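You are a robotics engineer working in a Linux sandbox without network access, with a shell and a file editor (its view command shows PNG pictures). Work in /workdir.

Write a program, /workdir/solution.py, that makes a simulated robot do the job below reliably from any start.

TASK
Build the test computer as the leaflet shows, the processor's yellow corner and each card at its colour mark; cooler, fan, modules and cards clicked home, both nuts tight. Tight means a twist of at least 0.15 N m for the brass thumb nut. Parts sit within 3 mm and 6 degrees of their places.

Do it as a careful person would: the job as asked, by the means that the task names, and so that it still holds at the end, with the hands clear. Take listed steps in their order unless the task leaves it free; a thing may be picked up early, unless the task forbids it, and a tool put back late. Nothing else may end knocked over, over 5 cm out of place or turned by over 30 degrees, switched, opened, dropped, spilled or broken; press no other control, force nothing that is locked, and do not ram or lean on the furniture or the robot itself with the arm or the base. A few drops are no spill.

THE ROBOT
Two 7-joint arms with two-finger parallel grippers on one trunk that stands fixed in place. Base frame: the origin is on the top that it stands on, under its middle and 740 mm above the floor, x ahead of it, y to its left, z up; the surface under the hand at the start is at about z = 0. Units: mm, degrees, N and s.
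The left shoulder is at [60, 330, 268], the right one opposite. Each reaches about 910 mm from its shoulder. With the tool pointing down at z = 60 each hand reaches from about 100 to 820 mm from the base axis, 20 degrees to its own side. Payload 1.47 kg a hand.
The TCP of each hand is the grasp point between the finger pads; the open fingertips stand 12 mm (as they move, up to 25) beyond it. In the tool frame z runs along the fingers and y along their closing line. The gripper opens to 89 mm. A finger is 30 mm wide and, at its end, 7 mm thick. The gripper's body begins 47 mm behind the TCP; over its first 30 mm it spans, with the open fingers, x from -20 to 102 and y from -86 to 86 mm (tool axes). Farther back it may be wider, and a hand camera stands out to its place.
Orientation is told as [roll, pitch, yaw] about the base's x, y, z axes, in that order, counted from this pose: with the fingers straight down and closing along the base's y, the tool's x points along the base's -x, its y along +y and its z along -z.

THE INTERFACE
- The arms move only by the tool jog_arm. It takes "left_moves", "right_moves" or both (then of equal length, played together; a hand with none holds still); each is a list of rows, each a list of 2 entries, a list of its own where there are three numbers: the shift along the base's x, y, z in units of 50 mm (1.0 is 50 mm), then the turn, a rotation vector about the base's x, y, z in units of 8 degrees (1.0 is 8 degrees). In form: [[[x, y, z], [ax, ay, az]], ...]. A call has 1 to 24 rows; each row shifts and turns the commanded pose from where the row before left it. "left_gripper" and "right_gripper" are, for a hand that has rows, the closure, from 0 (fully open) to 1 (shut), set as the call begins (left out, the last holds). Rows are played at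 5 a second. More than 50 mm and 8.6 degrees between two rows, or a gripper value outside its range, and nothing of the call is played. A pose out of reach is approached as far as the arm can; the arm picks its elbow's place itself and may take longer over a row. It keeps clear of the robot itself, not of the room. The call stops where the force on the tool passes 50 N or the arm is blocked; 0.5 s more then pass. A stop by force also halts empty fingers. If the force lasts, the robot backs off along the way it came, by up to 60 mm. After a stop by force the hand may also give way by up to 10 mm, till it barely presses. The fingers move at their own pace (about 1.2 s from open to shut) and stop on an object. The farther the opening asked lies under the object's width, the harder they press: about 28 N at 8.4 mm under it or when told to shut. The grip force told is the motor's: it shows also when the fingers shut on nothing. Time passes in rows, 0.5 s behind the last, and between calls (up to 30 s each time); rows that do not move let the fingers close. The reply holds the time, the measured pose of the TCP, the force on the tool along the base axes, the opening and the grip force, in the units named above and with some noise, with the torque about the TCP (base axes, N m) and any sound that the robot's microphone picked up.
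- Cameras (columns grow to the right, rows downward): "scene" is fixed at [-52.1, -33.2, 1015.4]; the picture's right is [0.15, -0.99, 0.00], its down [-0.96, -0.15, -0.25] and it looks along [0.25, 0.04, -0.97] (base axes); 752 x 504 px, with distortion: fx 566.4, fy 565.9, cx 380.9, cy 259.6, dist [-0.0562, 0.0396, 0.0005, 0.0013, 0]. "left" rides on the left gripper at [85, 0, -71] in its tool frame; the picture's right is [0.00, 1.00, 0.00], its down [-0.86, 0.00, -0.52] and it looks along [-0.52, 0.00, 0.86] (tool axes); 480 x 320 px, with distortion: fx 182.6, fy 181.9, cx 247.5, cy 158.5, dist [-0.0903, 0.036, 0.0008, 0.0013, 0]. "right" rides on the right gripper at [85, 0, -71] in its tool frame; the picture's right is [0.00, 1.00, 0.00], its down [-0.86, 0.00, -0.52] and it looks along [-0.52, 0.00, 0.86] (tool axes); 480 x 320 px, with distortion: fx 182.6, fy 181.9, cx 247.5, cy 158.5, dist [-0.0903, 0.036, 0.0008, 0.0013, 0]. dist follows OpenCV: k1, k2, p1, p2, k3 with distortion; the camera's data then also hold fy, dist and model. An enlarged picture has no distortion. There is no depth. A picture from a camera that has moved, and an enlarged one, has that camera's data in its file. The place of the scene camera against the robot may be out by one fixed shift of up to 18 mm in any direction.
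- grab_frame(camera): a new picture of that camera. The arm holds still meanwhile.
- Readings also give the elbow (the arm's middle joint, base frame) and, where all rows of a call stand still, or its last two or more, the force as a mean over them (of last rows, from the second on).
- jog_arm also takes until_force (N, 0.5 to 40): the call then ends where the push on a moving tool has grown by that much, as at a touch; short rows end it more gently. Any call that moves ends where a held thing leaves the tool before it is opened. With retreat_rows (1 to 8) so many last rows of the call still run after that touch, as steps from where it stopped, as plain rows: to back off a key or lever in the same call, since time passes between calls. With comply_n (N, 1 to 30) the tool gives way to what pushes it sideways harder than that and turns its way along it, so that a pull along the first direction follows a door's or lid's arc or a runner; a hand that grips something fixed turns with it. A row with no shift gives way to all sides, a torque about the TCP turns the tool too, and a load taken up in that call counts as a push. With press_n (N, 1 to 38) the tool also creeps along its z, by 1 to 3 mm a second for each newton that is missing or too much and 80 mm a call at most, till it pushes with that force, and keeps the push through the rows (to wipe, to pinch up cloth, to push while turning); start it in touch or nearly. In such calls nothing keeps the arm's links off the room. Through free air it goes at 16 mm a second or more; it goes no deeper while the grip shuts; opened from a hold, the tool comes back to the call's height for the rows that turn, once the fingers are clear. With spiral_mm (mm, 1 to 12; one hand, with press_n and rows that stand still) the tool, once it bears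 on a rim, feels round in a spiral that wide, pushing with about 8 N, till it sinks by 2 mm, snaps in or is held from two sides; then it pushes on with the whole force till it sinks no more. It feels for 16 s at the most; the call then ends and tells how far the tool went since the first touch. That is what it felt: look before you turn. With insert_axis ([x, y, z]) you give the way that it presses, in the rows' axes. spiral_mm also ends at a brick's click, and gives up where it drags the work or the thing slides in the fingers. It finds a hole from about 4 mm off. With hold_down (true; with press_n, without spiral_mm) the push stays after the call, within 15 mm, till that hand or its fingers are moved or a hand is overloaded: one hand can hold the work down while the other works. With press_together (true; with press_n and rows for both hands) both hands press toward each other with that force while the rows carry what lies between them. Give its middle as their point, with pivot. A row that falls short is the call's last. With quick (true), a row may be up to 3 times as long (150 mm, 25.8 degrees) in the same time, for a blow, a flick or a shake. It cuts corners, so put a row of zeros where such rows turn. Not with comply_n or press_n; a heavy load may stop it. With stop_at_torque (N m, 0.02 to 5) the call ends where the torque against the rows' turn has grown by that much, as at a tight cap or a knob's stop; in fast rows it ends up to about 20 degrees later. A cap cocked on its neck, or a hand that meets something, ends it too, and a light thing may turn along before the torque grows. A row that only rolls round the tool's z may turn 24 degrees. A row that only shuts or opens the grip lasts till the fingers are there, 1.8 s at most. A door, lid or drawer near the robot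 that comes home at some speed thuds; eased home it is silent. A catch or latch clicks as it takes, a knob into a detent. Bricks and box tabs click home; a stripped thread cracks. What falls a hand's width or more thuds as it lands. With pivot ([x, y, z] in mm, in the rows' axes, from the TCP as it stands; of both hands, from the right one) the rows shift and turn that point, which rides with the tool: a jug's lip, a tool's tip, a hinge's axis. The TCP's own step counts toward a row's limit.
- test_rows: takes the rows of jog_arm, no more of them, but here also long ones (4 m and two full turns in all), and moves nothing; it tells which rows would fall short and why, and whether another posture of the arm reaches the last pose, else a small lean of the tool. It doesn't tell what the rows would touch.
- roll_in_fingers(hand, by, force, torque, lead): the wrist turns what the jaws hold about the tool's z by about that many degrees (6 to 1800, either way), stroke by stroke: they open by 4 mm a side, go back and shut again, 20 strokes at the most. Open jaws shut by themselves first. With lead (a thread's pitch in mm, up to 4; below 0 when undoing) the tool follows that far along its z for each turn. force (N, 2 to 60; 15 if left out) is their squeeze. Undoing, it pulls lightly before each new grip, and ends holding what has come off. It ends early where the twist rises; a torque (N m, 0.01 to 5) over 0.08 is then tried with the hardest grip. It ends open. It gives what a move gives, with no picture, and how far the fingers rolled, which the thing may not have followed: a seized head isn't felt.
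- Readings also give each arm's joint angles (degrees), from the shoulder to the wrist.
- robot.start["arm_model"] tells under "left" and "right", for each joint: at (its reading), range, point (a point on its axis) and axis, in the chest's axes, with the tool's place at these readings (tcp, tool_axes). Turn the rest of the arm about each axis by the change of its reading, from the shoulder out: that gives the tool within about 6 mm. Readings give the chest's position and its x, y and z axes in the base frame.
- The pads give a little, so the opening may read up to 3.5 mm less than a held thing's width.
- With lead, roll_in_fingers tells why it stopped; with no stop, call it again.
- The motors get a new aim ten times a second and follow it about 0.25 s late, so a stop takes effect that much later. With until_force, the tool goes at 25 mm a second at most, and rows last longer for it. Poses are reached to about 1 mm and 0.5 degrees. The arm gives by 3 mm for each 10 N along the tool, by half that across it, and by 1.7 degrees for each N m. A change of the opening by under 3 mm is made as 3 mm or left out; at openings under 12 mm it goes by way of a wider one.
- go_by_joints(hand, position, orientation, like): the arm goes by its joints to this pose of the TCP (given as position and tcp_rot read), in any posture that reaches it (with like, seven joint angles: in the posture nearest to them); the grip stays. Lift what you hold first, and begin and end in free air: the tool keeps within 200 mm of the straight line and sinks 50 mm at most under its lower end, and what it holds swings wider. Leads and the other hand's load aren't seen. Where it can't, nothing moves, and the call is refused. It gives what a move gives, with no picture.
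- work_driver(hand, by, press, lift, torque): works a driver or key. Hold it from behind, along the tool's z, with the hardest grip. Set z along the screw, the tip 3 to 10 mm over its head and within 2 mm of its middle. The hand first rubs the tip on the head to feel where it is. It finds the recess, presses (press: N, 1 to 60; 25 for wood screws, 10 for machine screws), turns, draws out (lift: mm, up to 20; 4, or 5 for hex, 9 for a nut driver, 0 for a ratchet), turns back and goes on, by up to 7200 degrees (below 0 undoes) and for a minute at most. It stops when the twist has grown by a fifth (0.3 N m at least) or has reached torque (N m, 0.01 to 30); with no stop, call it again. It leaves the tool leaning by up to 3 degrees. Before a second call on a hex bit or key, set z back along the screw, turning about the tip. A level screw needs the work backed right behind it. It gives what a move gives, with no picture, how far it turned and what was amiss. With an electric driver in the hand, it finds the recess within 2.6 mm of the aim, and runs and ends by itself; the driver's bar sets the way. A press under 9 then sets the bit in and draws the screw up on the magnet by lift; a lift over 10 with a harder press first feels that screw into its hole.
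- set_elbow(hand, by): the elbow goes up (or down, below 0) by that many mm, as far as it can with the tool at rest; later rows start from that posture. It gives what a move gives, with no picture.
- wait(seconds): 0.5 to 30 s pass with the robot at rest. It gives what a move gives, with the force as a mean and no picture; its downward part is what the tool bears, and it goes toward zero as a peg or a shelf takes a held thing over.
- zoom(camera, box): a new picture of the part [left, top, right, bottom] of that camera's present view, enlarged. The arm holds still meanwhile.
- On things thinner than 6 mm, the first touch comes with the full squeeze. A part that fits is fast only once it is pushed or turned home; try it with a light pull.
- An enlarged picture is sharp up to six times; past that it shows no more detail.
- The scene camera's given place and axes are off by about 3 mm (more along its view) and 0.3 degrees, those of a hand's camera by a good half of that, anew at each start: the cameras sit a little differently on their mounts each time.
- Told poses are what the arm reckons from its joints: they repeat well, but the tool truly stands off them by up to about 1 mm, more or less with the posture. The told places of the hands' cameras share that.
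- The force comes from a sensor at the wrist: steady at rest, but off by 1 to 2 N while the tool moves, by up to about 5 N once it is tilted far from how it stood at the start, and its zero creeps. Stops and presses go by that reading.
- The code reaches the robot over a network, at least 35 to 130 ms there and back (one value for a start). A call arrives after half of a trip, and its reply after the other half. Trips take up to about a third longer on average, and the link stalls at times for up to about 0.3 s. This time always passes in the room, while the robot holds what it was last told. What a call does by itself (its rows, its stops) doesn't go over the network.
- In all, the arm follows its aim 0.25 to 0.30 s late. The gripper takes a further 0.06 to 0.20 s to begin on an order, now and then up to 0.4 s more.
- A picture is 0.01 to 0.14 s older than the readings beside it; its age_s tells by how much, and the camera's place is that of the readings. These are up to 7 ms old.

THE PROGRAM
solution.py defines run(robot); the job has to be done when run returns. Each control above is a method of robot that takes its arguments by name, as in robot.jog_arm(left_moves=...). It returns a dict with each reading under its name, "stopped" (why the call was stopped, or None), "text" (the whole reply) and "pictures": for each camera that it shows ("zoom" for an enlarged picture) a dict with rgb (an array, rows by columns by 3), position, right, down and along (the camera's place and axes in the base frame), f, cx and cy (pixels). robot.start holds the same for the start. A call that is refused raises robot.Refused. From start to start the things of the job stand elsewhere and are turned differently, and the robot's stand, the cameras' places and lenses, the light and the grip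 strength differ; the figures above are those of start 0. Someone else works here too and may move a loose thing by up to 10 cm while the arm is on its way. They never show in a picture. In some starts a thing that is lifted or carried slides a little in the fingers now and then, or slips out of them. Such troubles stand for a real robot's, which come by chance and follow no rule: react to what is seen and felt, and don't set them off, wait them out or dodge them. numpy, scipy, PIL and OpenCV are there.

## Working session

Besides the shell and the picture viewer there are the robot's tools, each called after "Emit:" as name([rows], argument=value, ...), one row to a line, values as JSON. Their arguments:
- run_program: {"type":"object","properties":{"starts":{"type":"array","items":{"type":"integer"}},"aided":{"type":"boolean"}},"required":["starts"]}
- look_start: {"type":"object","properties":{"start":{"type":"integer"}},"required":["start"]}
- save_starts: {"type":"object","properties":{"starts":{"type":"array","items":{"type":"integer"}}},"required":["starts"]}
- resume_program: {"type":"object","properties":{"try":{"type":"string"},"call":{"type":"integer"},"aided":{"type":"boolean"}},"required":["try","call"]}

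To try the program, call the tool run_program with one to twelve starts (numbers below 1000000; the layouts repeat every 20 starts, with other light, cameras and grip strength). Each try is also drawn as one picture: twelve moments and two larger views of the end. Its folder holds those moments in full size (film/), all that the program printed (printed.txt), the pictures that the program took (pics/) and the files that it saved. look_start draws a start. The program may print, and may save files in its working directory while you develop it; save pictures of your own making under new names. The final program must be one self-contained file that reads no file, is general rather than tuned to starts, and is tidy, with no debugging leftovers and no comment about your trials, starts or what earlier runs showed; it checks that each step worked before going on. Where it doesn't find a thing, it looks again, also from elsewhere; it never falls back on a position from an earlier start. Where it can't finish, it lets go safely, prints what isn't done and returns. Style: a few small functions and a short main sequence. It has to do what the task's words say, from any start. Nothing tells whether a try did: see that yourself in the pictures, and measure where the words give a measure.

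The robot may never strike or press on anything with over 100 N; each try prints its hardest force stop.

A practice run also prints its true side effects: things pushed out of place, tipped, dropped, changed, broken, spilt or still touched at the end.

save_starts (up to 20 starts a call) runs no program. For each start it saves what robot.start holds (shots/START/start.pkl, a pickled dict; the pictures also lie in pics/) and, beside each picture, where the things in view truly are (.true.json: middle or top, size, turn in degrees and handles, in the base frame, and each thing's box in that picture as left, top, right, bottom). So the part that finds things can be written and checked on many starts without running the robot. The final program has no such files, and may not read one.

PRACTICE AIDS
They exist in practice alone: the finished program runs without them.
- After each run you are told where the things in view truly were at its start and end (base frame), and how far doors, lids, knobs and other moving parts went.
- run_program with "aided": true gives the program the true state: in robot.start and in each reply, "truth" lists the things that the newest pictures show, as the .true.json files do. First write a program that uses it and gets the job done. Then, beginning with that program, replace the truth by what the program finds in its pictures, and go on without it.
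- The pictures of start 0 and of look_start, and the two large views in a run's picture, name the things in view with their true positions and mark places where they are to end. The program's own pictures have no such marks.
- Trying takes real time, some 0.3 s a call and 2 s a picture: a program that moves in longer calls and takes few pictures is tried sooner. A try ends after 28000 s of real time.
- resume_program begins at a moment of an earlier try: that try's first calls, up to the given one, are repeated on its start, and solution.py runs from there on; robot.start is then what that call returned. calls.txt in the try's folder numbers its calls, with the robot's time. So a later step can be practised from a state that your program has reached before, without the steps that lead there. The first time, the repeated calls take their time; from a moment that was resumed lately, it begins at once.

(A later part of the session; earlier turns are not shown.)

```bash
cd /workdir; cat src/c_arm* src/d_vision*
```

```text
# ---------------------------------------------------------------- the robot's shape and reach

def fingertip(gap):
    """How far the fingertips stand beyond the TCP at this opening."""
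    return np.sqrt(55 ** 2 - (gap / 2 - 9) ** 2) - 29.8


def hand_boxes(gap):
    tip, boxes = fingertip(gap), []
    for side in (-1, 1):
        for half_x, inner, outer, low, high in ((16, 0, 7, 0, 41), (9, 7, 14, 9, 50), (16, 0, 22, 41, 72),
                                                (7, 22, 36, 52, 85), (7, 36, 50, 61, 95)):
            boxes.append(box((-half_x, half_x), side * (gap / 2 + np.array([inner, outer])), (tip - low, tip - high)))
    return np.array(boxes + [box((-27, 27), (-52, 52), (-47, -150)), box((-52, -27), (-18, 18), (-78, -130)),
                             box((70, 106), (-14, 14), (-62, -100)), box((27, 70), (-7, 7), (-90, -125))])


@cache
def hand_skin(gap, step=200):
    return skin(hand_boxes(gap), step)


def lowest(tool, gap):
    return apply(tool, hand_skin(round(gap)))[:, 2].min()


def finger_edges(side, gap=88.8):
    """The silhouette of an open finger as the hand's own camera sees it."""
    pad, tip = side * gap / 2, fingertip(gap)
    lines = (((16, pad + 7.4 * side, tip - 4), (16, pad + 7.4 * side, tip - 17)),
             ((15, pad + 3 * side, tip - 1), (15, pad + 6 * side, tip - 1)),
             ((-10, pad, tip - 1.6), (10, pad, tip - 1.6)), ((-14, pad, tip - 22), (-14, pad, tip - 6)))
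    return np.concatenate([edge(*line, ((1, 0, 0), NO_FACE), side, 1) for line in lines])


FINGERS = Shape([block(0, 0, 1, 1, -1, 1)], [finger_edges(-1), finger_edges(1)])
# The back of a finger that holds a board, as it is seen from the tool's +y or -y.
FINGER_BACKS = Shape([block(0, 0, 1, 1, -1, 1)], [
    edge((x0, 7.8 * side, z0), (x1, 7.8 * side, z1), ((0, side, 0), NO_FACE), 0, 1) for side in (-1, 1)
    for x0, z0, x1, z1 in ((-16, -12, -16, 21), (-12, 25.3, 12, 25.3), (16, 21, 16, -12))])


def rod(link, start, end, radius, count=2):
    return [(link, *point, radius) for point in np.linspace(start, end, count)]


# Balls (link, x, y, z, radius) that fill the right arm as it points straight up; the left is its mirror image.
ARM_BALLS = np.array(
    rod(0, (0, 0, 40), (0, 0, 200), 50, 4) + rod(0, (0, -5, 268), (0, 20, 268), 52)
    + rod(1, (0, 80, 268), (0, 70, 370), 55) + rod(1, (0, 30, 410), (0, 0, 470), 50)
    + rod(2, (10, 0, 510), (52, 0, 561), 50) + rod(3, (52, -70, 561), (-15, -70, 575), 56)
    + rod(3, (-25, -45, 640), (-25, 0, 730), 52, 3) + rod(4, (-25, 20, 810), (-25, 55, 900), 42)
    + rod(5, (-25, 0, 903), (-101, 0, 903), 46) + rod(5, (-101, 0, 950), (-101, 0, 1000), 44)
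    + rod(6, (-101, -22, 1060), (-101, 22, 1060), 40) + rod(6, (-189, 0, 1069), (-150, 0, 1042), 22)
    + rod(6, (-101, -45, 1105), (-101, 45, 1105), 28, 3) + rod(6, (-101, -15, 1155), (-101, 15, 1155), 22))
POLE_BALLS = np.array(rod(0, (2, 0, 120), (-70, 0, 450), 20, 12) + rod(0, (-70, 0, 480), (-120, 0, 900), 45, 8))
STAND = (np.eye(4), np.array([box((-112, 75), (-27, 27), (82, 106)), block(0, 0, 42, 42, 0, 82),
                              block(0, 0, 62, 35, 0, 10)]))
COLUMNS = [(upright(60, y, 0, yaw), np.array([block(0, 0, 60, 25, 0, 12), block(0, 0, 48, 20, 0, 300)]))
           for y in (-330, 330) for yaw in (0, 45, 90, 135)]


def ball_gaps(first, first_radii, second, second_radii):
    apart = np.linalg.norm(first[..., :, None, :] - second[..., None, :, :], axis=-1)
    return (apart - first_radii[:, None] - second_radii).min((-1, -2))


class Chain:
    """The kinematics of one arm, for many postures at once."""

    def __init__(self, start, side):
        model = start['arm_model'][side]
        self.mirror = 1 if side == 'right' else -1
        self.rest, self.limits = np.array(model['at']), np.array(model['range'])
        self.axes = unit(np.array(model['axis']))
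        self.points = np.array(model['point']) + start['chest position']
        self.tcp = frame(np.array(model['tcp']) + start['chest position'])
        self.tcp[:3, :3] = np.array(model['tool_axes']).T
        self.owner, self.radii = ARM_BALLS[:, 0].astype(int), ARM_BALLS[:, 4]
        straight = ARM_BALLS[:, 1:4] * (1, self.mirror, 1) + (*self.points[0, :2], 0)
        back = inv(self.links(np.zeros((1, 7)))[0])
        self.centres = np.array([(*apply(back[link], point), 1) for link, point in zip(self.owner, straight)])

    def links(self, joints):
        turns = (joints - self.rest)[..., None] * self.axes
        spins = Rotation.from_rotvec(turns.reshape(-1, 3), degrees=True).as_matrix().reshape(-1, 7, 3, 3)
        links = np.tile(np.eye(4), (len(joints), 7, 1, 1))
        links[..., :3, :3] = spins
        links[..., :3, 3] = self.points - np.einsum('nkij,kj->nki', spins, self.points)
        for k in range(1, 7):
            links[:, k] = links[:, k - 1] @ links[:, k]
        return links

    def tools(self, joints):
        return self.links(joints)[:, 6] @ self.tcp

    def balls(self, joints):
        return np.einsum('nkij,kj->nki', self.links(joints)[:, self.owner, :3], self.centres)

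    def solve(self, goal, joints, rounds=30):
        """Takes each posture the shortest way to the goal; tells which got there."""
        joints = joints.copy()
        for _ in range(rounds):
            links = self.links(joints)
            tools = links[:, 6] @ self.tcp
            turn = Rotation.from_matrix(goal[:3, :3] @ tools[:, :3, :3].transpose(0, 2, 1)).as_rotvec()
            error = np.c_[(goal[:3, 3] - tools[:, :3, 3]) / 300, turn]
            axes = np.einsum('nkij,kj->nki', links[..., :3, :3], self.axes)
            points = np.einsum('nkij,kj->nki', links[..., :3, :3], self.points) + links[..., :3, 3]
            slopes = np.concatenate([np.cross(axes, tools[:, None, :3, 3] - points) / 300, axes], -1)
            square = slopes.transpose(0, 2, 1) @ slopes + 3e-4 * np.eye(6)
            step = np.degrees(slopes @ np.linalg.solve(square, error[..., None]))[..., 0]
            joints += step * 25 / np.maximum(np.abs(step).max(1, keepdims=True), 25)
        return joints, np.abs(error).max(1) < 2e-3

    def postures(self, goal):
        """Elbow-up postures at the goal."""
        out = goal[:2, 3] - self.points[0, :2]
        bearing = np.degrees(np.arctan2(out[1], out[0]))
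        seeds = []
        for swivel, lean in itertools.product(range(-75, 76, 15), (-30, 20)):
            spin = self.mirror * (bearing - yaw_of(goal @ DOWN))
            seeds.append([self.mirror * bearing - swivel, lean, swivel, 120, 0, 65, spin % 360 - 180])
        joints, reached = self.solve(goal, np.array(seeds, float))
        joints[:, 4::2] = (joints[:, 4::2] + 180) % 360 - 180
        return joints[reached & (np.abs(joints[:, 2]) < 100) & (joints[:, 5] > 15)]

    def slack(self, joints):
        """Degrees left before any joint's end."""
        return np.minimum(joints - self.limits[:, 0], self.limits[:, 1] - joints).min(1)

    def own_clearance(self, balls):
        """How far the arm keeps from itself and from the camera's pole."""
        low, high, hand = self.owner <= 1, self.owner >= 4, self.owner == 6
        middle = (self.owner == 2) | (self.owner == 3)
        return np.min([ball_gaps(balls[:, high], self.radii[high], balls[:, low], self.radii[low]),
                       ball_gaps(balls[:, hand], self.radii[hand], balls[:, middle], self.radii[middle]),
                       ball_gaps(balls, self.radii, POLE_BALLS[:, 1:4], POLE_BALLS[:, 4])], 0)


# ---------------------------------------------------------------- seeing

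def facing(edges, sight):
    """For edges seen along these lines: whether the left face shows, and whether the edge stands out."""
    along, left, right = ((edges[:, k:k + 3] * sight).sum(1) for k in (3, 6, 9))
    grazed = (np.abs(along) > 0.97) | (right == 0) & (left < 0.2)
    return left > 1e-6, ((left > 1e-6) != (right > 1e-6)) & ~grazed


class View:
    """An enlarged picture with its camera, and the hand that hides part of it."""

    def __init__(self, picture, camera, hand, grey=128):
        self.rgb, self.grey = picture['rgb'].astype(np.float32), grey
        self.f, self.centre = picture['f'], np.array([picture['cx'], picture['cy']])
        self.camera, self.eye, self.hand = camera, camera[:3, 3], hand

    def move(self, change):
        self.camera = change @ self.camera
        self.eye = self.camera[:3, 3]

    def project(self, points):
        local = (points - self.eye) @ self.camera[:3, :3]
        return local[..., :2] / np.maximum(local[..., 2:], 1) * self.f + self.centre

    def ground(self, spots, height):
        """Where the rays through these spots of the picture come down to this height."""
        rays = (spots - self.centre) / self.f @ self.camera[:3, :2].T + self.camera[:3, 2]
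        return self.eye + rays * (height - self.eye[2]) / np.minimum(rays[..., 2:], -0.01)

    def cover(self, solids, margin):
        """A mask of the solids in the picture, grown by so many pixels."""
        mask = np.zeros(self.rgb.shape[:2], np.uint8)
        for pose, boxes in solids:
            for row in boxes:
                corners = apply(pose, skin([row], 1e4))
                if ((corners - self.eye) @ self.camera[:3, 2]).min() > 20:
                    cv2.fillConvexPoly(mask, cv2.convexHull(np.rint(self.project(corners)).astype(np.int32)), 1)
        grow = cv2.dilate if margin > 0 else cv2.erode
        return grow(mask, np.ones((3, 3)), iterations=abs(margin)) > 0

    def colours(self, points):
        u, v = np.rint(self.project(points)).astype(int).clip(0, np.array(self.rgb.shape[1::-1]) - 1).T
        return self.rgb[v, u]

    def shows(self, points, solids):
        spots = self.project(points)
        shown = ((spots > 3) & (spots < np.array(self.rgb.shape[1::-1]) - 4)).all(1)
        shown[shown] = ~hidden_by(solids + self.hand, self.eye, points[shown])
        return shown

    def edges(self, shape, pose, solids):
        """The shape's edges that show here: their points, their normals in the picture, and their signs."""
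        points = apply(pose, shape.edges[:, :3])
        sight = unit(apply(inv(pose), self.eye) - shape.edges[:, :3])
        left, keep = facing(shape.edges, sight)
        keep[keep] = self.shows(points[keep], solids + [(pose, shape.boxes)])
        rows, points = shape.edges[keep], points[keep]
        along = unit(self.project(points + rows[:, 3:6] @ pose[:3, :3].T * 0.1) - self.project(points))
        return rows[:, :3], along[:, ::-1] * (1, -1), rows[:, 12] * np.where(left[keep], 1, -1)

    def nearest_edges(self, spots, normals, signs, reach):
        """For each spot, how far along its normal the picture has a matching edge, and whether it has one."""
        steps = np.arange(-np.ceil(reach) - 3, np.ceil(reach) + 3.1, 0.5)
        sideways = normals[:, None, None, ::-1] * (1, -1) * np.arange(-2, 3)[:, None]
        grid = (spots[:, None, None] + normals[:, None, None] * steps[:, None, None] + sideways).astype(np.float32)
        strips = cv2.remap(self.rgb, grid.reshape(len(spots), -1, 2), None, cv2.INTER_LINEAR,
                           borderMode=cv2.BORDER_REPLICATE).reshape(*grid.shape[:3], 3)
        slopes = 2 * gaussian_filter1d(strips, 1.5, axis=1, order=1)
        slope = slopes.mean(2)
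        strength = np.linalg.norm(slope, axis=2) * (slope.sum(2) * signs[:, None] >= 0)
        ragged = np.linalg.norm(slopes.std(2), axis=2)
        peaks = (strength >= np.roll(strength, 1, 1)) & (strength > np.roll(strength, -1, 1))
        peaks &= (np.abs(steps) <= reach + 0.25) & (strength > FAINT) & (strength > 2 * ragged)
        best = (peaks * np.sqrt(strength) * np.exp(-(steps / reach) ** 2)).argmax(1).clip(1, len(steps) - 2)
        rows = np.arange(len(spots))
        before, at, after = (strength[rows, best + k] for k in (-1, 0, 1))
        return steps[best] + 0.25 * (before - after) / np.minimum(before - 2 * at + after, -1e-6), peaks[rows, best]


FAINT = 3.0
SURE = 0.4    # the share of a thing's edges that must show where it is taken to be
Match = namedtuple('Match', 'pose share least')    # least: the share among those that run in the worst direction
TURNS = np.concatenate([(Rotation.from_euler('z', yaw, degrees=True) * Rotation.create_group('O')).as_matrix()
                        for yaw in range(0, 90, 9)] + [Rotation.random(2500, random_state=0).as_matrix()])


def edge_maps(rgb):
    """Four layers that tell, whatever the contrast, which way the picture's edges run and which side is brighter."""
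    smooth = cv2.GaussianBlur(rgb, (0, 0), 0.7)
    gx, gy = cv2.Sobel(smooth, -1, 1, 0) / 8, cv2.Sobel(smooth, -1, 0, 1) / 8
    xx, xy, yy = (gx * gx).sum(2), (gx * gy).sum(2), (gy * gy).sum(2)
    scale = 2 * cv2.GaussianBlur(xx + yy, (0, 0), 1.6) + FAINT ** 2
    root = np.sqrt(3 * scale)
    return np.dstack([(xx - yy) / scale, 2 * xy / scale, gx.sum(2) / root, gy.sum(2) / root])


def edge_weights(normals, signs):
    """What each of those layers should hold at edges with these normals."""
    x, y = normals.T
    return np.c_[np.c_[x * x - y * y, 2 * x * y] * (signs == 0)[:, None], normals * signs[:, None]].astype(np.float32)


def placed(poses, points):
    return points @ poses[:, :3, :3].transpose(0, 2, 1) + poses[:, None, :3, 3]


class Guess:
    """A pose and how far it may be out: shifts along and turns about the axes of a pivot."""

    def __init__(self, pose, pivot, doubt):
        self.pose, self.pivot, self.doubt = pose, pivot, np.array(doubt, float)

    def changed(self, changes):
        moves = np.tile(np.eye(4), (len(changes), 1, 1))
        moves[:, :3, :3] = Rotation.from_rotvec(changes[:, 3:], degrees=True).as_matrix()
        moves[:, :3, 3] = changes[:, :3]
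        return self.pivot @ moves @ (inv(self.pivot) @ self.pose)


def search(shape, views, guess, solids):
    """The change of the guess that lays the shape's edges best on the pictures' edges."""
    doubt, cues = guess.doubt, []
    for view in views:
        points, normals, signs = view.edges(shape, guess.pose, solids)
        some = random.permutation(len(points))[:160]
        pixels = view.f / np.linalg.norm(apply(guess.pose, shape.middle) - view.eye)
        cues.append((view, edge_maps(view.rgb), points[some], edge_weights(normals, signs)[some], pixels))
    leaders, count = np.zeros((1, 6)), max(sum(len(cue[2]) for cue in cues), 1)
    for spread in (1, 0.45, 0.2, 0.1, 0.05):
        changes = np.r_[leaders, random.choice(leaders, 2500) + random.normal(size=(2500, 6)) * doubt * spread]
        poses, scores = guess.changed(changes), np.zeros(len(changes))
        for view, maps, points, weights, pixels in cues:
            blur = max(0.5, 0.2 * spread * doubt[:3].max() * pixels)
            u, v = np.rint(view.project(placed(poses, points))).astype(int).T
            layers = cv2.GaussianBlur(maps, (0, 0), blur)[v.clip(0, len(maps) - 1), u.clip(0, maps.shape[1] - 1)]
            scores += np.einsum('pnk,pk->n', layers, weights) * np.hypot(1, blur / 1.3) / count
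        order = np.argsort(0.008 * ((changes / doubt) ** 2).sum(1) - scores)
        leaders = changes[order[:round(10 + 50 * spread)]]
    return leaders[0]


def polish(shape, views, guess, solids, change):
    """Draws the shape's edges onto the nearest ones in the pictures; tells what it found."""
    stiffness = guess.doubt ** -2
    for reach in (3, 2, 1.5, 1.5):
        poses = guess.changed(change + np.r_[np.zeros((1, 6)), 0.01 * np.eye(6)])
        slopes, misses, seen = np.zeros((0, 6)), np.zeros(0), np.zeros(0, bool)
        for view in views:
            points, normals, signs = view.edges(shape, poses[0], solids)
            if len(points):
                spots = view.project(placed(poses, points))
                miss, found = view.nearest_edges(spots[0], normals, signs, reach)
                slopes = np.r_[slopes, ((spots[1:] - spots[0]) * normals).sum(2).T / 0.01]
                misses, seen = np.r_[misses, miss], np.r_[seen, found]
        step = np.zeros(6)
        for _ in range(5):
            weighted = slopes.T * seen / (1 + ((misses - slopes @ step) / (0.3 * reach)) ** 2) / (1 + len(seen) / 40)
            step = np.linalg.solve(weighted @ slopes + np.diag(stiffness), weighted @ misses - stiffness * change)
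        change = change + step
    seen &= np.abs(misses - slopes @ step) < 1
    shifts = slopes[:, :2]
    least = eigh(shifts[seen].T @ shifts[seen], shifts.T @ shifts + 10 * np.eye(2), eigvals_only=True)[0]
    return Match(guess.changed(change[None])[0], seen.sum() / max(len(seen), 25), least)


def fit(shape, views, guess, solids):
    starts = np.zeros(6), search(shape, views, guess, solids)
    return max((polish(shape, views, guess, solids, start) for start in starts), key=lambda match: match.share)


def contrast(view, shape, pose):
    """How little the colours within the shape's outline have in common with those round it, from 0 to 1."""
    logs = np.log(view.rgb + 30)
    colours = np.dstack([logs.mean(2) * 0.75 - 3.4, np.diff(logs)])
    hull = cv2.convexHull(np.rint(view.project(apply(pose, shape.hull))).astype(np.int32))
    outside = cv2.fillConvexPoly(np.ones(logs.shape[:2], np.uint8), hull, 0)
    away = cv2.distanceTransform(outside, cv2.DIST_L2, 3)
    regions = view.cover([(pose, shape.boxes)], -1), (away > 1.5) & (away < 2.5 + 0.1 * np.sqrt((outside == 0).sum()))
    counts = [np.histogramdd(colours[region], 24, [(-0.9, 0.9)] * 3)[0] / max(region.sum(), 1) for region in regions]
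    return 1 - np.minimum(*(gaussian_filter(count, 0.6) for count in counts)).sum()


def coarse_maps(view, blur):
    """The directions of the picture's edges, at a scale of so many pixels, with little regard to soft shadows."""
    logs = 180 * np.log(view.rgb + 30)
    maps = sum(edge_maps(cv2.GaussianBlur(picture, (0, 0), blur / 3) - 0.7 * cv2.GaussianBlur(picture, (0, 0), 3 * blur))
               for picture in (view.rgb, logs - logs.mean(2, keepdims=True)))
    return cv2.GaussianBlur(maps[..., :2], (0, 0), 0.8 * blur)


def likely_poses(shape, view, place, reach, bed):
    """For standing, leaning, lying and overturned, the poses near the place and on the bed that suit the picture best."""
    pixels = view.f / np.linalg.norm(place - view.eye)
    blur = max(shape.radius * pixels / 16, 1)
    maps, steps = coarse_maps(view, blur), np.arange(-reach * pixels, reach * pixels, 1.5 * blur)
    shifts = np.stack(np.meshgrid(steps, steps), -1).reshape(-1, 2)
    edges, found = random.permutation(shape.edges)[:300], []
    for turn in TURNS:
        middle = view.ground(view.project(place), bed - ((shape.skin - shape.middle) @ turn[2]).min())
        rows = edges[facing(edges, unit((view.eye - middle) @ turn + shape.middle - edges[:, :3]))[1]]
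        points = (rows[:, :3] - shape.middle) @ turn.T + middle
        spots = view.project(points)
        x, y = unit(view.project(points + rows[:, 3:6] @ turn.T * 0.1) - spots).T
        ways = np.c_[y * y - x * x, -2 * x * y]
        ways /= 1 + ways @ ways.mean(0, keepdims=True).T    # rare directions count for more
        layers = cv2.remap(maps, (spots + shifts[:, None]).astype(np.float32), None, cv2.INTER_NEAREST)
        scores = layers.reshape(len(shifts), -1) @ ways.ravel() / np.sqrt((ways ** 2).sum() + 10)
        found.append((scores.max(), view.ground(view.project(middle) + shifts[scores.argmax()], middle[2]), turn))
    found.sort(key=by_worth, reverse=True)
    for low, high in itertools.pairwise((0, 5, 30, 75, 105, 175, 181)):
        taken = []
        for _, middle, turn in found:
            axes = turn[:, 2] if shape is NUT else turn
            if low <= tilt_of(turn) < high and len(taken) < 4 and all(np.abs(axes - old).max() > 0.3 for old in taken):
                taken.append(axes)
                pose = frame(middle - turn @ shape.middle)
                pose[:3, :3] = turn
                yield pose
```

```bash
cd /workdir; cat src/e_motion* src/f_room*
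```

```text
# ---------------------------------------------------------------- moving

CEILING = 128    # nothing on the table but the leaflet reaches this height
OPEN = 89
TOO_TIGHT = -4   # the least margin that an arm can work with
TABLE = (np.eye(4), box((-300, 900), (-900, 900), (-100, 0))[None])
LOW_AIR = (np.eye(4), box((-300, 900), (-900, 900), (-100, CEILING))[None])
STILL = [[0, 0, 0], [0, 0, 0]]
PAD = frame((0, 0, 17))    # the middle of what the pads hold


def camera_of(picture):
    camera = frame(picture['position'])
    camera[:3, :3] = np.c_[picture['right'], picture['down'], picture['along']]
    return camera


def above(tool, part=None, place=None):
    """The tool's pose, raised till it, and a part at this place in it, hang clear of everything."""
    points = np.r_[hand_skin(18), apply(place, part.shape.skin) if part else np.zeros((0, 3))]
    return raised(tool, max(CEILING + 15 - apply(tool, points)[:, 2].min(), 0))


class Arm:
    def __init__(self, robot, side, room):
        self.robot, self.side, self.room = robot, side, room
        self.chain, self.refused, self.grey = Chain(robot.start, side), [], 128
        self.read(robot.start)
        self.pose[:3, :3] = self.chain.tcp[:3, :3]
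        self.aim, self.lens = self.pose, robot.start['pictures'][side]
        self.told_mount = self.mount = inv(self.pose) @ camera_of(self.lens)

    def read(self, reply):
        self.reply, self.gap = reply, reply[self.side + '_finger_gap']
        heard = ''.join(line for line in reply['text'].splitlines() if line.startswith('heard'))
        self.room.clicks += heard.count('snap') + heard.count('click') - heard.count('pop')
        self.joints = np.array(reply[self.side + '_joint angles'])
        self.force = np.array(reply[self.side + '_contact_force'])
        turn = Rotation.from_euler('xyz', reply[self.side + '_tcp_rot'], degrees=True)
        self.pose = frame(reply[self.side + '_position'], turn.as_rotvec(degrees=True)) @ DOWN

    def call(self, control, **arguments):
        self.read(getattr(self.robot, control)(**arguments))
        return self.reply['stopped']

    def play(self, rows, gap=None, **options):
        if gap is not None:
            options[self.side + '_gripper'] = float(np.clip(1 - gap / OPEN, 0, 1))
        return self.call('jog_arm', **{self.side + '_moves': rows}, **options)

    def jog(self, goal, pace=30, **options):
        """Goes straight to the goal, pace mm to a row; tells why it stopped, if it did."""
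        shift, turn = goal[:3, 3] - self.aim[:3, 3], turn_between(self.aim, goal)
        count = int(np.clip(max(np.linalg.norm(shift) / pace, np.linalg.norm(turn) / 6) + 1, 1, 22))
        stopped = self.play([[list(shift / count / 50), list(turn / count / 8)]] * count + [STILL] * 2, **options)
        self.aim = self.pose if stopped else goal
        return stopped

    def glide(self, goal, pace=30, within=1.2, **options):
        """Goes straight to the goal, and corrects till the hand is within so many mm of it."""
        for _ in range(5):
            if self.jog(goal, pace, **options):
                raise Trouble(f'the {self.side} hand met something')
            miss = np.linalg.norm(self.pose[:3, 3] - goal[:3, 3])
            if miss < within and np.linalg.norm(turn_between(self.pose, goal)) < 0.5:
                return
            self.aim = self.pose
        if miss > within + 1.5:
            raise Trouble(f'the {self.side} hand was held up')

    def touch(self, goal, force=4):
        """Goes slowly toward the goal till something pushes back; tells how far above the goal it ended."""
        self.jog(goal, 2, until_force=force)
        return self.pose[2, 3] - goal[2, 3]

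    def yield_through(self, rows, **options):
        """Plays rows in which the hand gives way to what it touches."""
        stopped = self.play(rows, **options)
        self.aim = self.pose
        return stopped

    def press(self, force, rows, **options):
        """Pushes straight down with this force while so many rows pass. The push stays."""
        self.yield_through([STILL] * rows, press_n=force, insert_axis=[0, 0, -1], **options)

    def feel_round(self):
        """Presses lightly and feels round in a spiral till what the hand holds sinks in."""
        self.press(10, 4, spiral_mm=4)

    def relax(self):
        self.press(1, 6, comply_n=1)

    def twist(self, angle, **options):
        """Turns the hand clockwise with what it grips; tells whether the torque stopped it almost at once."""
        start, count = self.pose, int(angle / 6)
        stopped = self.yield_through([[[0, 0, 0], [0, 0, -angle / count / 8]]] * count, comply_n=1.5, **options)
        return 'torque' in (stopped or '') and np.linalg.norm(turn_between(start, self.pose)) < 20

    def rise(self):
        """Goes straight up, gently at first, till the fingers and what they hold are clear of everything."""
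        top = above(self.aim, self.load(), self.load() and self.load().place)
        if top[2, 3] > self.aim[2, 3] + 5:
            self.jog(backed(self.aim, min(20, top[2, 3] - self.aim[2, 3])), 6)
            self.glide(frame(self.aim[:3, 3] * (1, 1, 0) - top[:3, 3] * (1, 1, 0)) @ top, within=3)

    def grip(self, gap):
        self.play([STILL] * int(4 + abs(gap - self.gap) / 12), gap)

    def bear_down(self, force, floor, rock=0):
        """Pushes down, ever harder up to this force, till a click is heard or the hand is at the floor.

        The hand rocks by so many mm along its x. The push slants toward the shoulder, since the loaded arm bends
        away from it, and gives way to what pushes it sideways. It ends early if the hand skids. The push stays.
        """
        start, unloaded, push = self.pose[:3, 3], self.force, np.zeros(3)
        inward = unit((self.chain.points[0] - start) * (1, 1, 0))
        swing = np.diff(np.sin(np.linspace(0, 2 * np.pi, 9)))[:, None] * rock * unit(self.pose[:3, 0] * (1, 1, 0))
        while push[2] < force and self.pose[2, 3] > floor and self.room.clicks < 1:
            shift = 3 * (0.4 * inward - UP) + 0.35 * push * (1, 1, 0)
            stopped = self.play([[list(row / 50), [0, 0, 0]] for row in shift / 8 + swing] + [STILL] * 2)
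            self.aim, push = self.pose if stopped else frame(shift) @ self.aim, self.force - unloaded
            if stopped or np.linalg.norm((self.pose[:3, 3] - start)[:2]) > 4:
                return

    def ease(self):
        """Takes the strain off the hand where it stands."""
        self.jog(self.pose, 3)

    def load(self):
        return next((thing for thing in self.room.things if thing.base is self), None)

    def margins(self, joints, solids):
        """How much room each posture leaves the arm, in mm beyond what it needs."""
        chain, other = self.chain, self.room.other(self)
        balls, links = chain.balls(joints), (chain.owner > 0) & (chain.owner < 6)
        shunned = chain.owner < (6 if other.load() and not other.load().ready else 7)    # hands may meet to pass a part
        return np.min([chain.own_clearance(balls) - 15, 3 * (chain.slack(joints) - 4),
                       ball_gaps(balls, chain.radii, other.chain.balls(other.joints[None])[:, shunned], chain.radii[shunned]) - 15,
                       (balls[..., 1] - chain.radii).min(1) - self.room.wall,
                       (distance_to(solids, balls[:, links]) - chain.radii[links]).min(1) - 10,
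                       *(3 * np.abs(joints - posture)[:, :6].max(1) - 45 for posture in self.refused)], 0)

    def follow(self, joints, poses):
        """Where these postures end as the hand goes through the poses, and their least margins on the way."""
        margins, solids = np.full(len(joints), 35.), [TABLE, STAND, self.room.leaflet] + self.room.solids()[:1]
        for pose in poses:
            joints, reached = self.chain.solve(pose, joints, 10)
            bent = 2 * (joints[:, [3, 5]] - (35, 15)).min(1)
            forward = ((160, 130) - np.abs(joints[:, [0, 2]])).min(1) / 2
            margins = np.min([margins, self.margins(joints, solids), bent, forward, np.where(reached, 35, -1e3)], 0)
        return joints, margins

    def posture_for(self, poses):
        """The posture at the first pose from which the hand best goes through the others, and its margin."""
        joints = self.chain.postures(poses[-1])
        if not len(joints):
            return None, -1e3
        joints, margins = self.follow(joints, poses[::-1])
        best = (margins - 0.04 * np.abs(joints[:, 2]) - 0.01 * np.abs(joints - self.joints).sum(1)).argmax()
        return joints[best], margins[best]

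    def route(self, posture):
        """Postures on the way to this one, between which the joints can turn evenly without touching anything."""
        load, solids = self.load(), [LOW_AIR, self.room.leaflet]
        points = hand_skin(round(self.gap), 60)
        if load:
            points = np.r_[points, apply(load.place, skin(load.shape.boxes, 60))]

        def room_at(path):
            return np.minimum(self.margins(path, solids), distance_to(solids, placed(self.chain.tools(path), points)).min(1))

        def is_free(start, end):
            room = room_at(np.linspace(start, end, int(np.abs(end - start).max() / 6) + 2))
            return room.min() >= min(room[0] - 2, room[-1] - 2, 8)

        def extended(ways, stop):
            nearest = sorted(ways, key=lambda way: 40 * len(way) + np.abs(way[-1] - stop).max())[:3]
            return next((way + [stop] for way in nearest if is_free(way[-1], stop)), None)

        if is_free(self.joints, posture):
            return [posture]
        trees = [[self.joints]], [[posture]]
        for spread in np.linspace(5, 50, 1000):
            stop = self.joints + (posture - self.joints) * random.uniform(0.2, 0.8) + random.normal(size=7) * spread * 0.6
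            stop[[1, 3]] -= spread * random.uniform(0, 0.6)
            if stop[5] > 15 and room_at(stop[None])[0] > 8:
                out, back = ways = [extended(tree, stop) for tree in trees]
                if out and back:
                    return out[1:] + back[-2::-1]
                for tree, way in zip(trees, ways):
                    tree.extend([way] if way else [])
        raise Trouble(f'the {self.side} arm has no free way')

    def travel(self, posture, goal):
        """Goes through the free air above the work to this posture, which has the hand at the goal."""
        stops, steps = [self.joints] + self.route(posture), []
        for a, b in zip(stops, stops[1:]):
            steps.extend(np.linspace(a, b, int((np.abs(b - a) / (60, 40, 60, 40, 60, 40, 150)).max()) + 2)[1:])
        for like, pose in zip(steps, [*self.chain.tools(np.array(steps))[:-1], goal]):
            angles = Rotation.from_matrix((pose @ DOWN)[:3, :3]).as_euler('xyz', degrees=True)
            try:
                stopped = self.call('go_by_joints', hand=self.side, position=list(pose[:3, 3]), orientation=list(angles),
                                    like=list(like))
            except self.robot.Refused:
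                self.refused.append(like)
                raise
            self.aim = self.pose if stopped else pose
            if stopped:
                raise Trouble(f'the {self.side} arm was stopped on its way')

    def go(self, goal):
        posture, margin = self.posture_for([goal])
        if margin < 0:
            raise Trouble(f'the {self.side} arm cannot get there')
        self.travel(posture, goal)

    def park(self):
        """Goes high over its side of the table, with the shoulder turned as far out of the way as the room allows."""
        place = upright(345, -350 * self.chain.mirror, 500, 180) @ DOWN
        if np.abs(self.aim - place).max() > 1e-6:
            joints, margins = self.follow(self.chain.postures(place), [place])
            self.travel(joints[(10 * np.minimum(margins, 0) - np.abs(joints[:, 0] - 65)).argmax()], place)

    def look(self, point, span):
        """An enlarged picture that shows about span mm to either side of the point."""
        x, y, depth = apply(inv(self.pose @ self.mount), point)
        half = np.clip(self.lens['f'] * span / depth, 27, 159) * np.array([1.5, 1])
        bend = 1 - 0.06 * min((x * x + y * y) / depth ** 2, 1)
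        middle = np.array([x, y]) / depth * bend * self.lens['f'] + (self.lens['cx'], self.lens['cy'])
        middle = np.clip(middle, half, (480, 320) - half)
        picture = self.robot.zoom(camera=self.side, box=[*(middle - half), *(middle + half)])['pictures']['zoom']
        self.pose = camera_of(picture) @ inv(self.told_mount)
        return View(picture, self.pose @ self.mount, [(self.pose, hand_boxes(self.gap))], self.grey)

    def look_round(self, point):
        """A wide view; it also tells which colour the grey table has for this camera."""
        view = self.look(point, 290)
        self.grey = view.grey = np.median(view.rgb, (0, 1))
        return view

    def look_twice(self, point, *spans):
        """For each span, two views of the point from either side of where the hand is."""
        pairs = [[self.aim @ frame((0, aside, 0)) for aside in pair] for pair in ((-25, 25), (-40, 0), (40, 0))]
        views = []
        for pose in max(pairs, key=lambda pair: min(self.follow(self.joints[None], pair)[1][0], 10)):
            self.glide(pose, within=3)
            views.append([self.look(point, span) for span in spans])
        return list(zip(*views))

    def calibrate(self):
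        """Finds the camera's true place on the hand from its view of the open fingers."""
        views = [self.look(apply(self.pose, (0, y, 0)), 22) for y in (-47, 47)]
        for view in views:
            view.hand = []
        best = Match(self.pose, 0, 0)
        for depth in 2, 4, 6, 2:
            match = fit(FINGERS, views, Guess(best.pose, self.pose, (2.5, 2, depth, 0.3, 0.02, 0.3)), [])
            best = match if match.share >= best.share else best
        if best.share < 0.65:
            self.glide(raised(self.aim, 20), within=3)
            raise Trouble(f'the {self.side} fingers are not to be seen')
        self.mount = inv(best.pose) @ self.pose @ self.mount


# ---------------------------------------------------------------- the things of the job

NOWHERE = upright(0, 0, -2000)
STROKE = 120    # how far the wrist turns a nut at a time


class Thing:
    """A thing with its place on what carries it: another thing, a hand, or None for the room."""

    def __init__(self, name, shape, base=None, place=NOWHERE):
        self.name, self.shape, self.base, self.place = name, shape, base, place

    @property
    def pose(self):
        return self.place if self.base is None else self.base.pose @ self.place

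    @property
    def middle(self):
        return apply(self.pose, self.shape.middle)

    @property
    def found(self):
        return self.pose[2, 3] > -1000

    def set(self, pose, base):
        self.base, self.place = base, pose if base is None else inv(base.pose) @ pose


@dataclass
class Kind:
    shape: Shape
    widths: tuple       # along its x, y and z, where the fingers can close on it
    tips: tuple         # heights on the part for the fingertips, the firmest first
    grip_yaws: tuple
    pitch: int          # how far the hand may lean about its closing line
    seat_yaws: tuple    # the turns in which it fits
    entry: float        # from first touching its seat to home
    force: float = 0    # the most that it may take to click home

    def __post_init__(self):
        self.is_board = 0 < self.widths[0] < 4
        self.width = self.widths[0 if self.is_board else 1]
        self.core = -self.widths[2] / 2 * UP if self.is_board else self.shape.middle

    def width_in(self, grip):
        return self.widths[np.abs(grip[:3, 1]).argmax()]

    def is_edgewise(self, grip):
        """Whether the fingers close on the edges of a board."""
        return self.is_board and abs(grip[0, 1]) < 0.7

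    def opening_for(self, grip):
        return self.width_in(grip) + (17 if self.shape is CARD and not self.is_edgewise(grip) else 10)

    def grip(self, tips, yaw, pitch=0, aside=0):
        """The tool's pose on the part, with the fingertips at this height."""
        pads = upright(0, aside, tips + 13 * abs(np.sin(np.radians(pitch))), yaw) @ DOWN @ frame(turn=(0, pitch, 0))
        return pads @ frame((0, 0, -fingertip(self.width)))

    def grips(self):
        """The tool's poses in which the part can be fitted, each after its worth."""
        pitches, asides = range(-self.pitch, self.pitch + 1, 10), (0, -15, 15) if self.is_board else (0,)
        for tips, yaw, pitch, aside in itertools.product(self.tips, self.grip_yaws, pitches, asides):
            yield 80 - 0.5 * abs(pitch) - 20 * self.tips.index(tips) - abs(aside), self.grip(tips, yaw, pitch, aside)


KINDS = {'processor': Kind(PROCESSOR, (45, 45, 4.6), (-2.5, -0.5), (0, 180), 0, (0,), 6),
         'cooler': Kind(COOLER, (52, 52, 0), (3, 12), (0, 180), 20, (0, 180), 9, 30),
         'fan': Kind(FAN, (50, 50, 12), (1.5, 5), (0, 90, 180, 270), 20, (0, 90, 180, 270), 7.5, 30),
         'regulator': Kind(REGULATOR, (1.6, 66, 42), (-13, -9), (90, 270), 30, (0,), 7, 22),
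         'memory module': Kind(MEMORY, (3.6, 0, 31), (-22, -17), (90, 270), 40, (-90, 90), 6, 22),
         'card': Kind(CARD, (1.6, 0, 70), (-16, -11), (90, 270), 30, (0,), 9, 22),
         'clamp bar': Kind(BAR, (0, 14, 8), (1,), (0, 180), 20, (0, 180), 19.5),
         'nut': Kind(NUT, (24, 24, 15), (1, 5.5), range(0, 360, 30), 0, range(0, 360, 30), 12)}


class Part(Thing):
    def __init__(self, kind, seat, holder=None, home=NOWHERE):
        super().__init__(kind, KINDS[kind].shape, holder, home)
        self.kind, self.seat, self.done, self.home = KINDS[kind], seat, False, Thing(kind, self.shape, holder, home)
        self.last_seen, self.missed_at = None, []
        self.ready, self.failed = False, []    # whether it can be fitted as it is held; grips that came to nothing

    @property
    def foot(self):
        return upright(0, 0, self.shape.skin[:, 2].min() + 3)

    @property
    def bed(self):
        return apply(self.pose, self.shape.hull)[:, 2].min()

    @property
    def gripped_pose(self):
        """Its pose once the fingers have shut on it: a board that leans in its slot stands up."""
        foot, rights = self.pose @ self.foot, self.kind.is_board and tilt_of(self.pose) < 7
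        return upright(*foot[:3, 3], yaw_of(foot)) @ inv(self.foot) if rights else self.pose

    def steadiness(self, pose):
        """How likely it is to stay in this pose, from 0 to 1: a board does not stand on its edge, save in its slot."""
        if not self.kind.is_board:
            return 1 if tilt_of(pose) < 25 or self.shape is NUT else 0.85
        at_home = np.linalg.norm(apply(pose, self.shape.middle) - self.home.middle) < 8
        return 1 if at_home else np.interp(abs(pose[2, 0]), (0.2, 0.4, 1), (0.5, 0.85, 1))

    def lose(self):
        self.last_seen = self.middle if self.found else self.last_seen
        self.set(NOWHERE, None)


class Room:
    def __init__(self, robot):
        self.robot, self.chassis = robot, Thing('chassis', CHASSIS)
        chips, cards = self.holders = Thing('chip holder', CHIP_HOLDER), Thing('card holder', CARD_HOLDER)
        self.parts = [
            Part('processor', (*SOCKET, 24), chips, upright(-60, -10, 20)),
            Part('cooler', (*SOCKET, 28.5), chips, upright(-45, 62, 21)),
            Part('fan', (*SOCKET, 58.3), chips, upright(12, -10, 14)),
            Part('regulator', (*REGULATOR_SLOT, 59), chips, upright(70, 58, 54)),
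            *(Part('memory module', (*slot, 48), chips, upright(-35, y, 43.3, -90))
              for slot, y in zip(MEMORY_SLOTS, (-66, -98))),
            *(Part('card', seat, cards, upright(x, -8.5, 84.3)) for seat, x in zip(CARD_SEATS[::-1], (15, -30, -75))),
            Part('clamp bar', (*np.mean(STUDS, 0), 98.2), cards, upright(70, -3, 19, 90)),
            *(Part('nut', (*stud, 106)) for stud in STUDS)]
        self.things = [self.chassis, *self.holders, *self.parts]
        self.clicks = 0    # catches that have taken since the last part was done, less those that have let go
        self.wall = -505   # the wall on the right stands beyond this y, and beyond all that is on the table
        self.arms = [Arm(robot, side, self) for side in ('right', 'left')]
        self.marks, self.before = {}, {}    # the card seat for each colour; each hand's wide view before this part
        self.put_leaflet(420, 0)

    def put_leaflet(self, front, yaw):
        self.leaflet = upright(front, 0, 0, yaw) @ frame(turn=(0, 26, 0)), box((0, 200), (-330, 420), (0, 300))[None]

    def other(self, arm):
        return self.arms[arm is self.arms[0]]

    def solids(self, *without):
        return [(thing.pose, thing.shape.boxes) for thing in self.things if thing.found and thing not in without]

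    def obstacles(self, *without):
        return self.solids(*without) + COLUMNS + [STAND, self.leaflet]

    def hand_room(self, tool, gap, part):
        """How far a hand that has come down to this pose keeps from everything but the part."""
        solids = near(self.solids(part) + [TABLE, STAND, self.leaflet], tool[:3, 3], 200)
        roughly = distance_to(solids, apply(tool, hand_skin(gap))).min()
        if roughly < -2:
            return roughly
        way = [backed(tool, distance) for distance in (0, 15, 30, 50, 80)]
        points = np.concatenate([apply(pose, hand_skin(gap, 12)) for pose in way[:3:2]])
        others = np.concatenate([apply(thing.pose, thing.shape.skin) for thing in self.things if thing is not part])
        others = others[(np.linalg.norm(others - tool[:3, 3], axis=1) < 170) & (others[:, 2] > points[:, 2].min() - 8)]
        hands = [(pose, hand_boxes(gap)) for pose in way]
        return min(distance_to(solids, points).min(), distance_to(hands, others).min(initial=99))


def approach(room, arm, part, pose, grip, turns=()):
    """How much room the arm has to hold the part at this pose, and to turn it so; and the posture to come from."""
    tool = pose @ grip
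    way = [above(backed(tool, 50), part, inv(grip)), backed(tool, 50), tool]
    space = 5 + 10 * room.hand_room(tool, part.kind.width_in(grip) + 10, part)
    if space < 2 * TOO_TIGHT:
        return space, None
    posture, margin = arm.posture_for(way + [pose @ upright(0, 0, 0, turn) @ grip for turn in turns])
    return min(margin, space), posture


def best_seat(room, arm, part, grip):
    """The room that the arm has at the seat, the posture to come from, and the part's pose on the chassis."""
    best = -1e4, None, None
    for yaw in part.kind.seat_yaws:
        seat, turns = upright(*part.seat, yaw), (-STROKE / 2, -STROKE) if part.shape is NUT else ()
        margin, posture = approach(room, arm, part, room.chassis.pose @ seat, grip, turns)
        best = max(best, (margin, posture, seat), key=by_worth)
        if margin > 30:
            break
    return best
```

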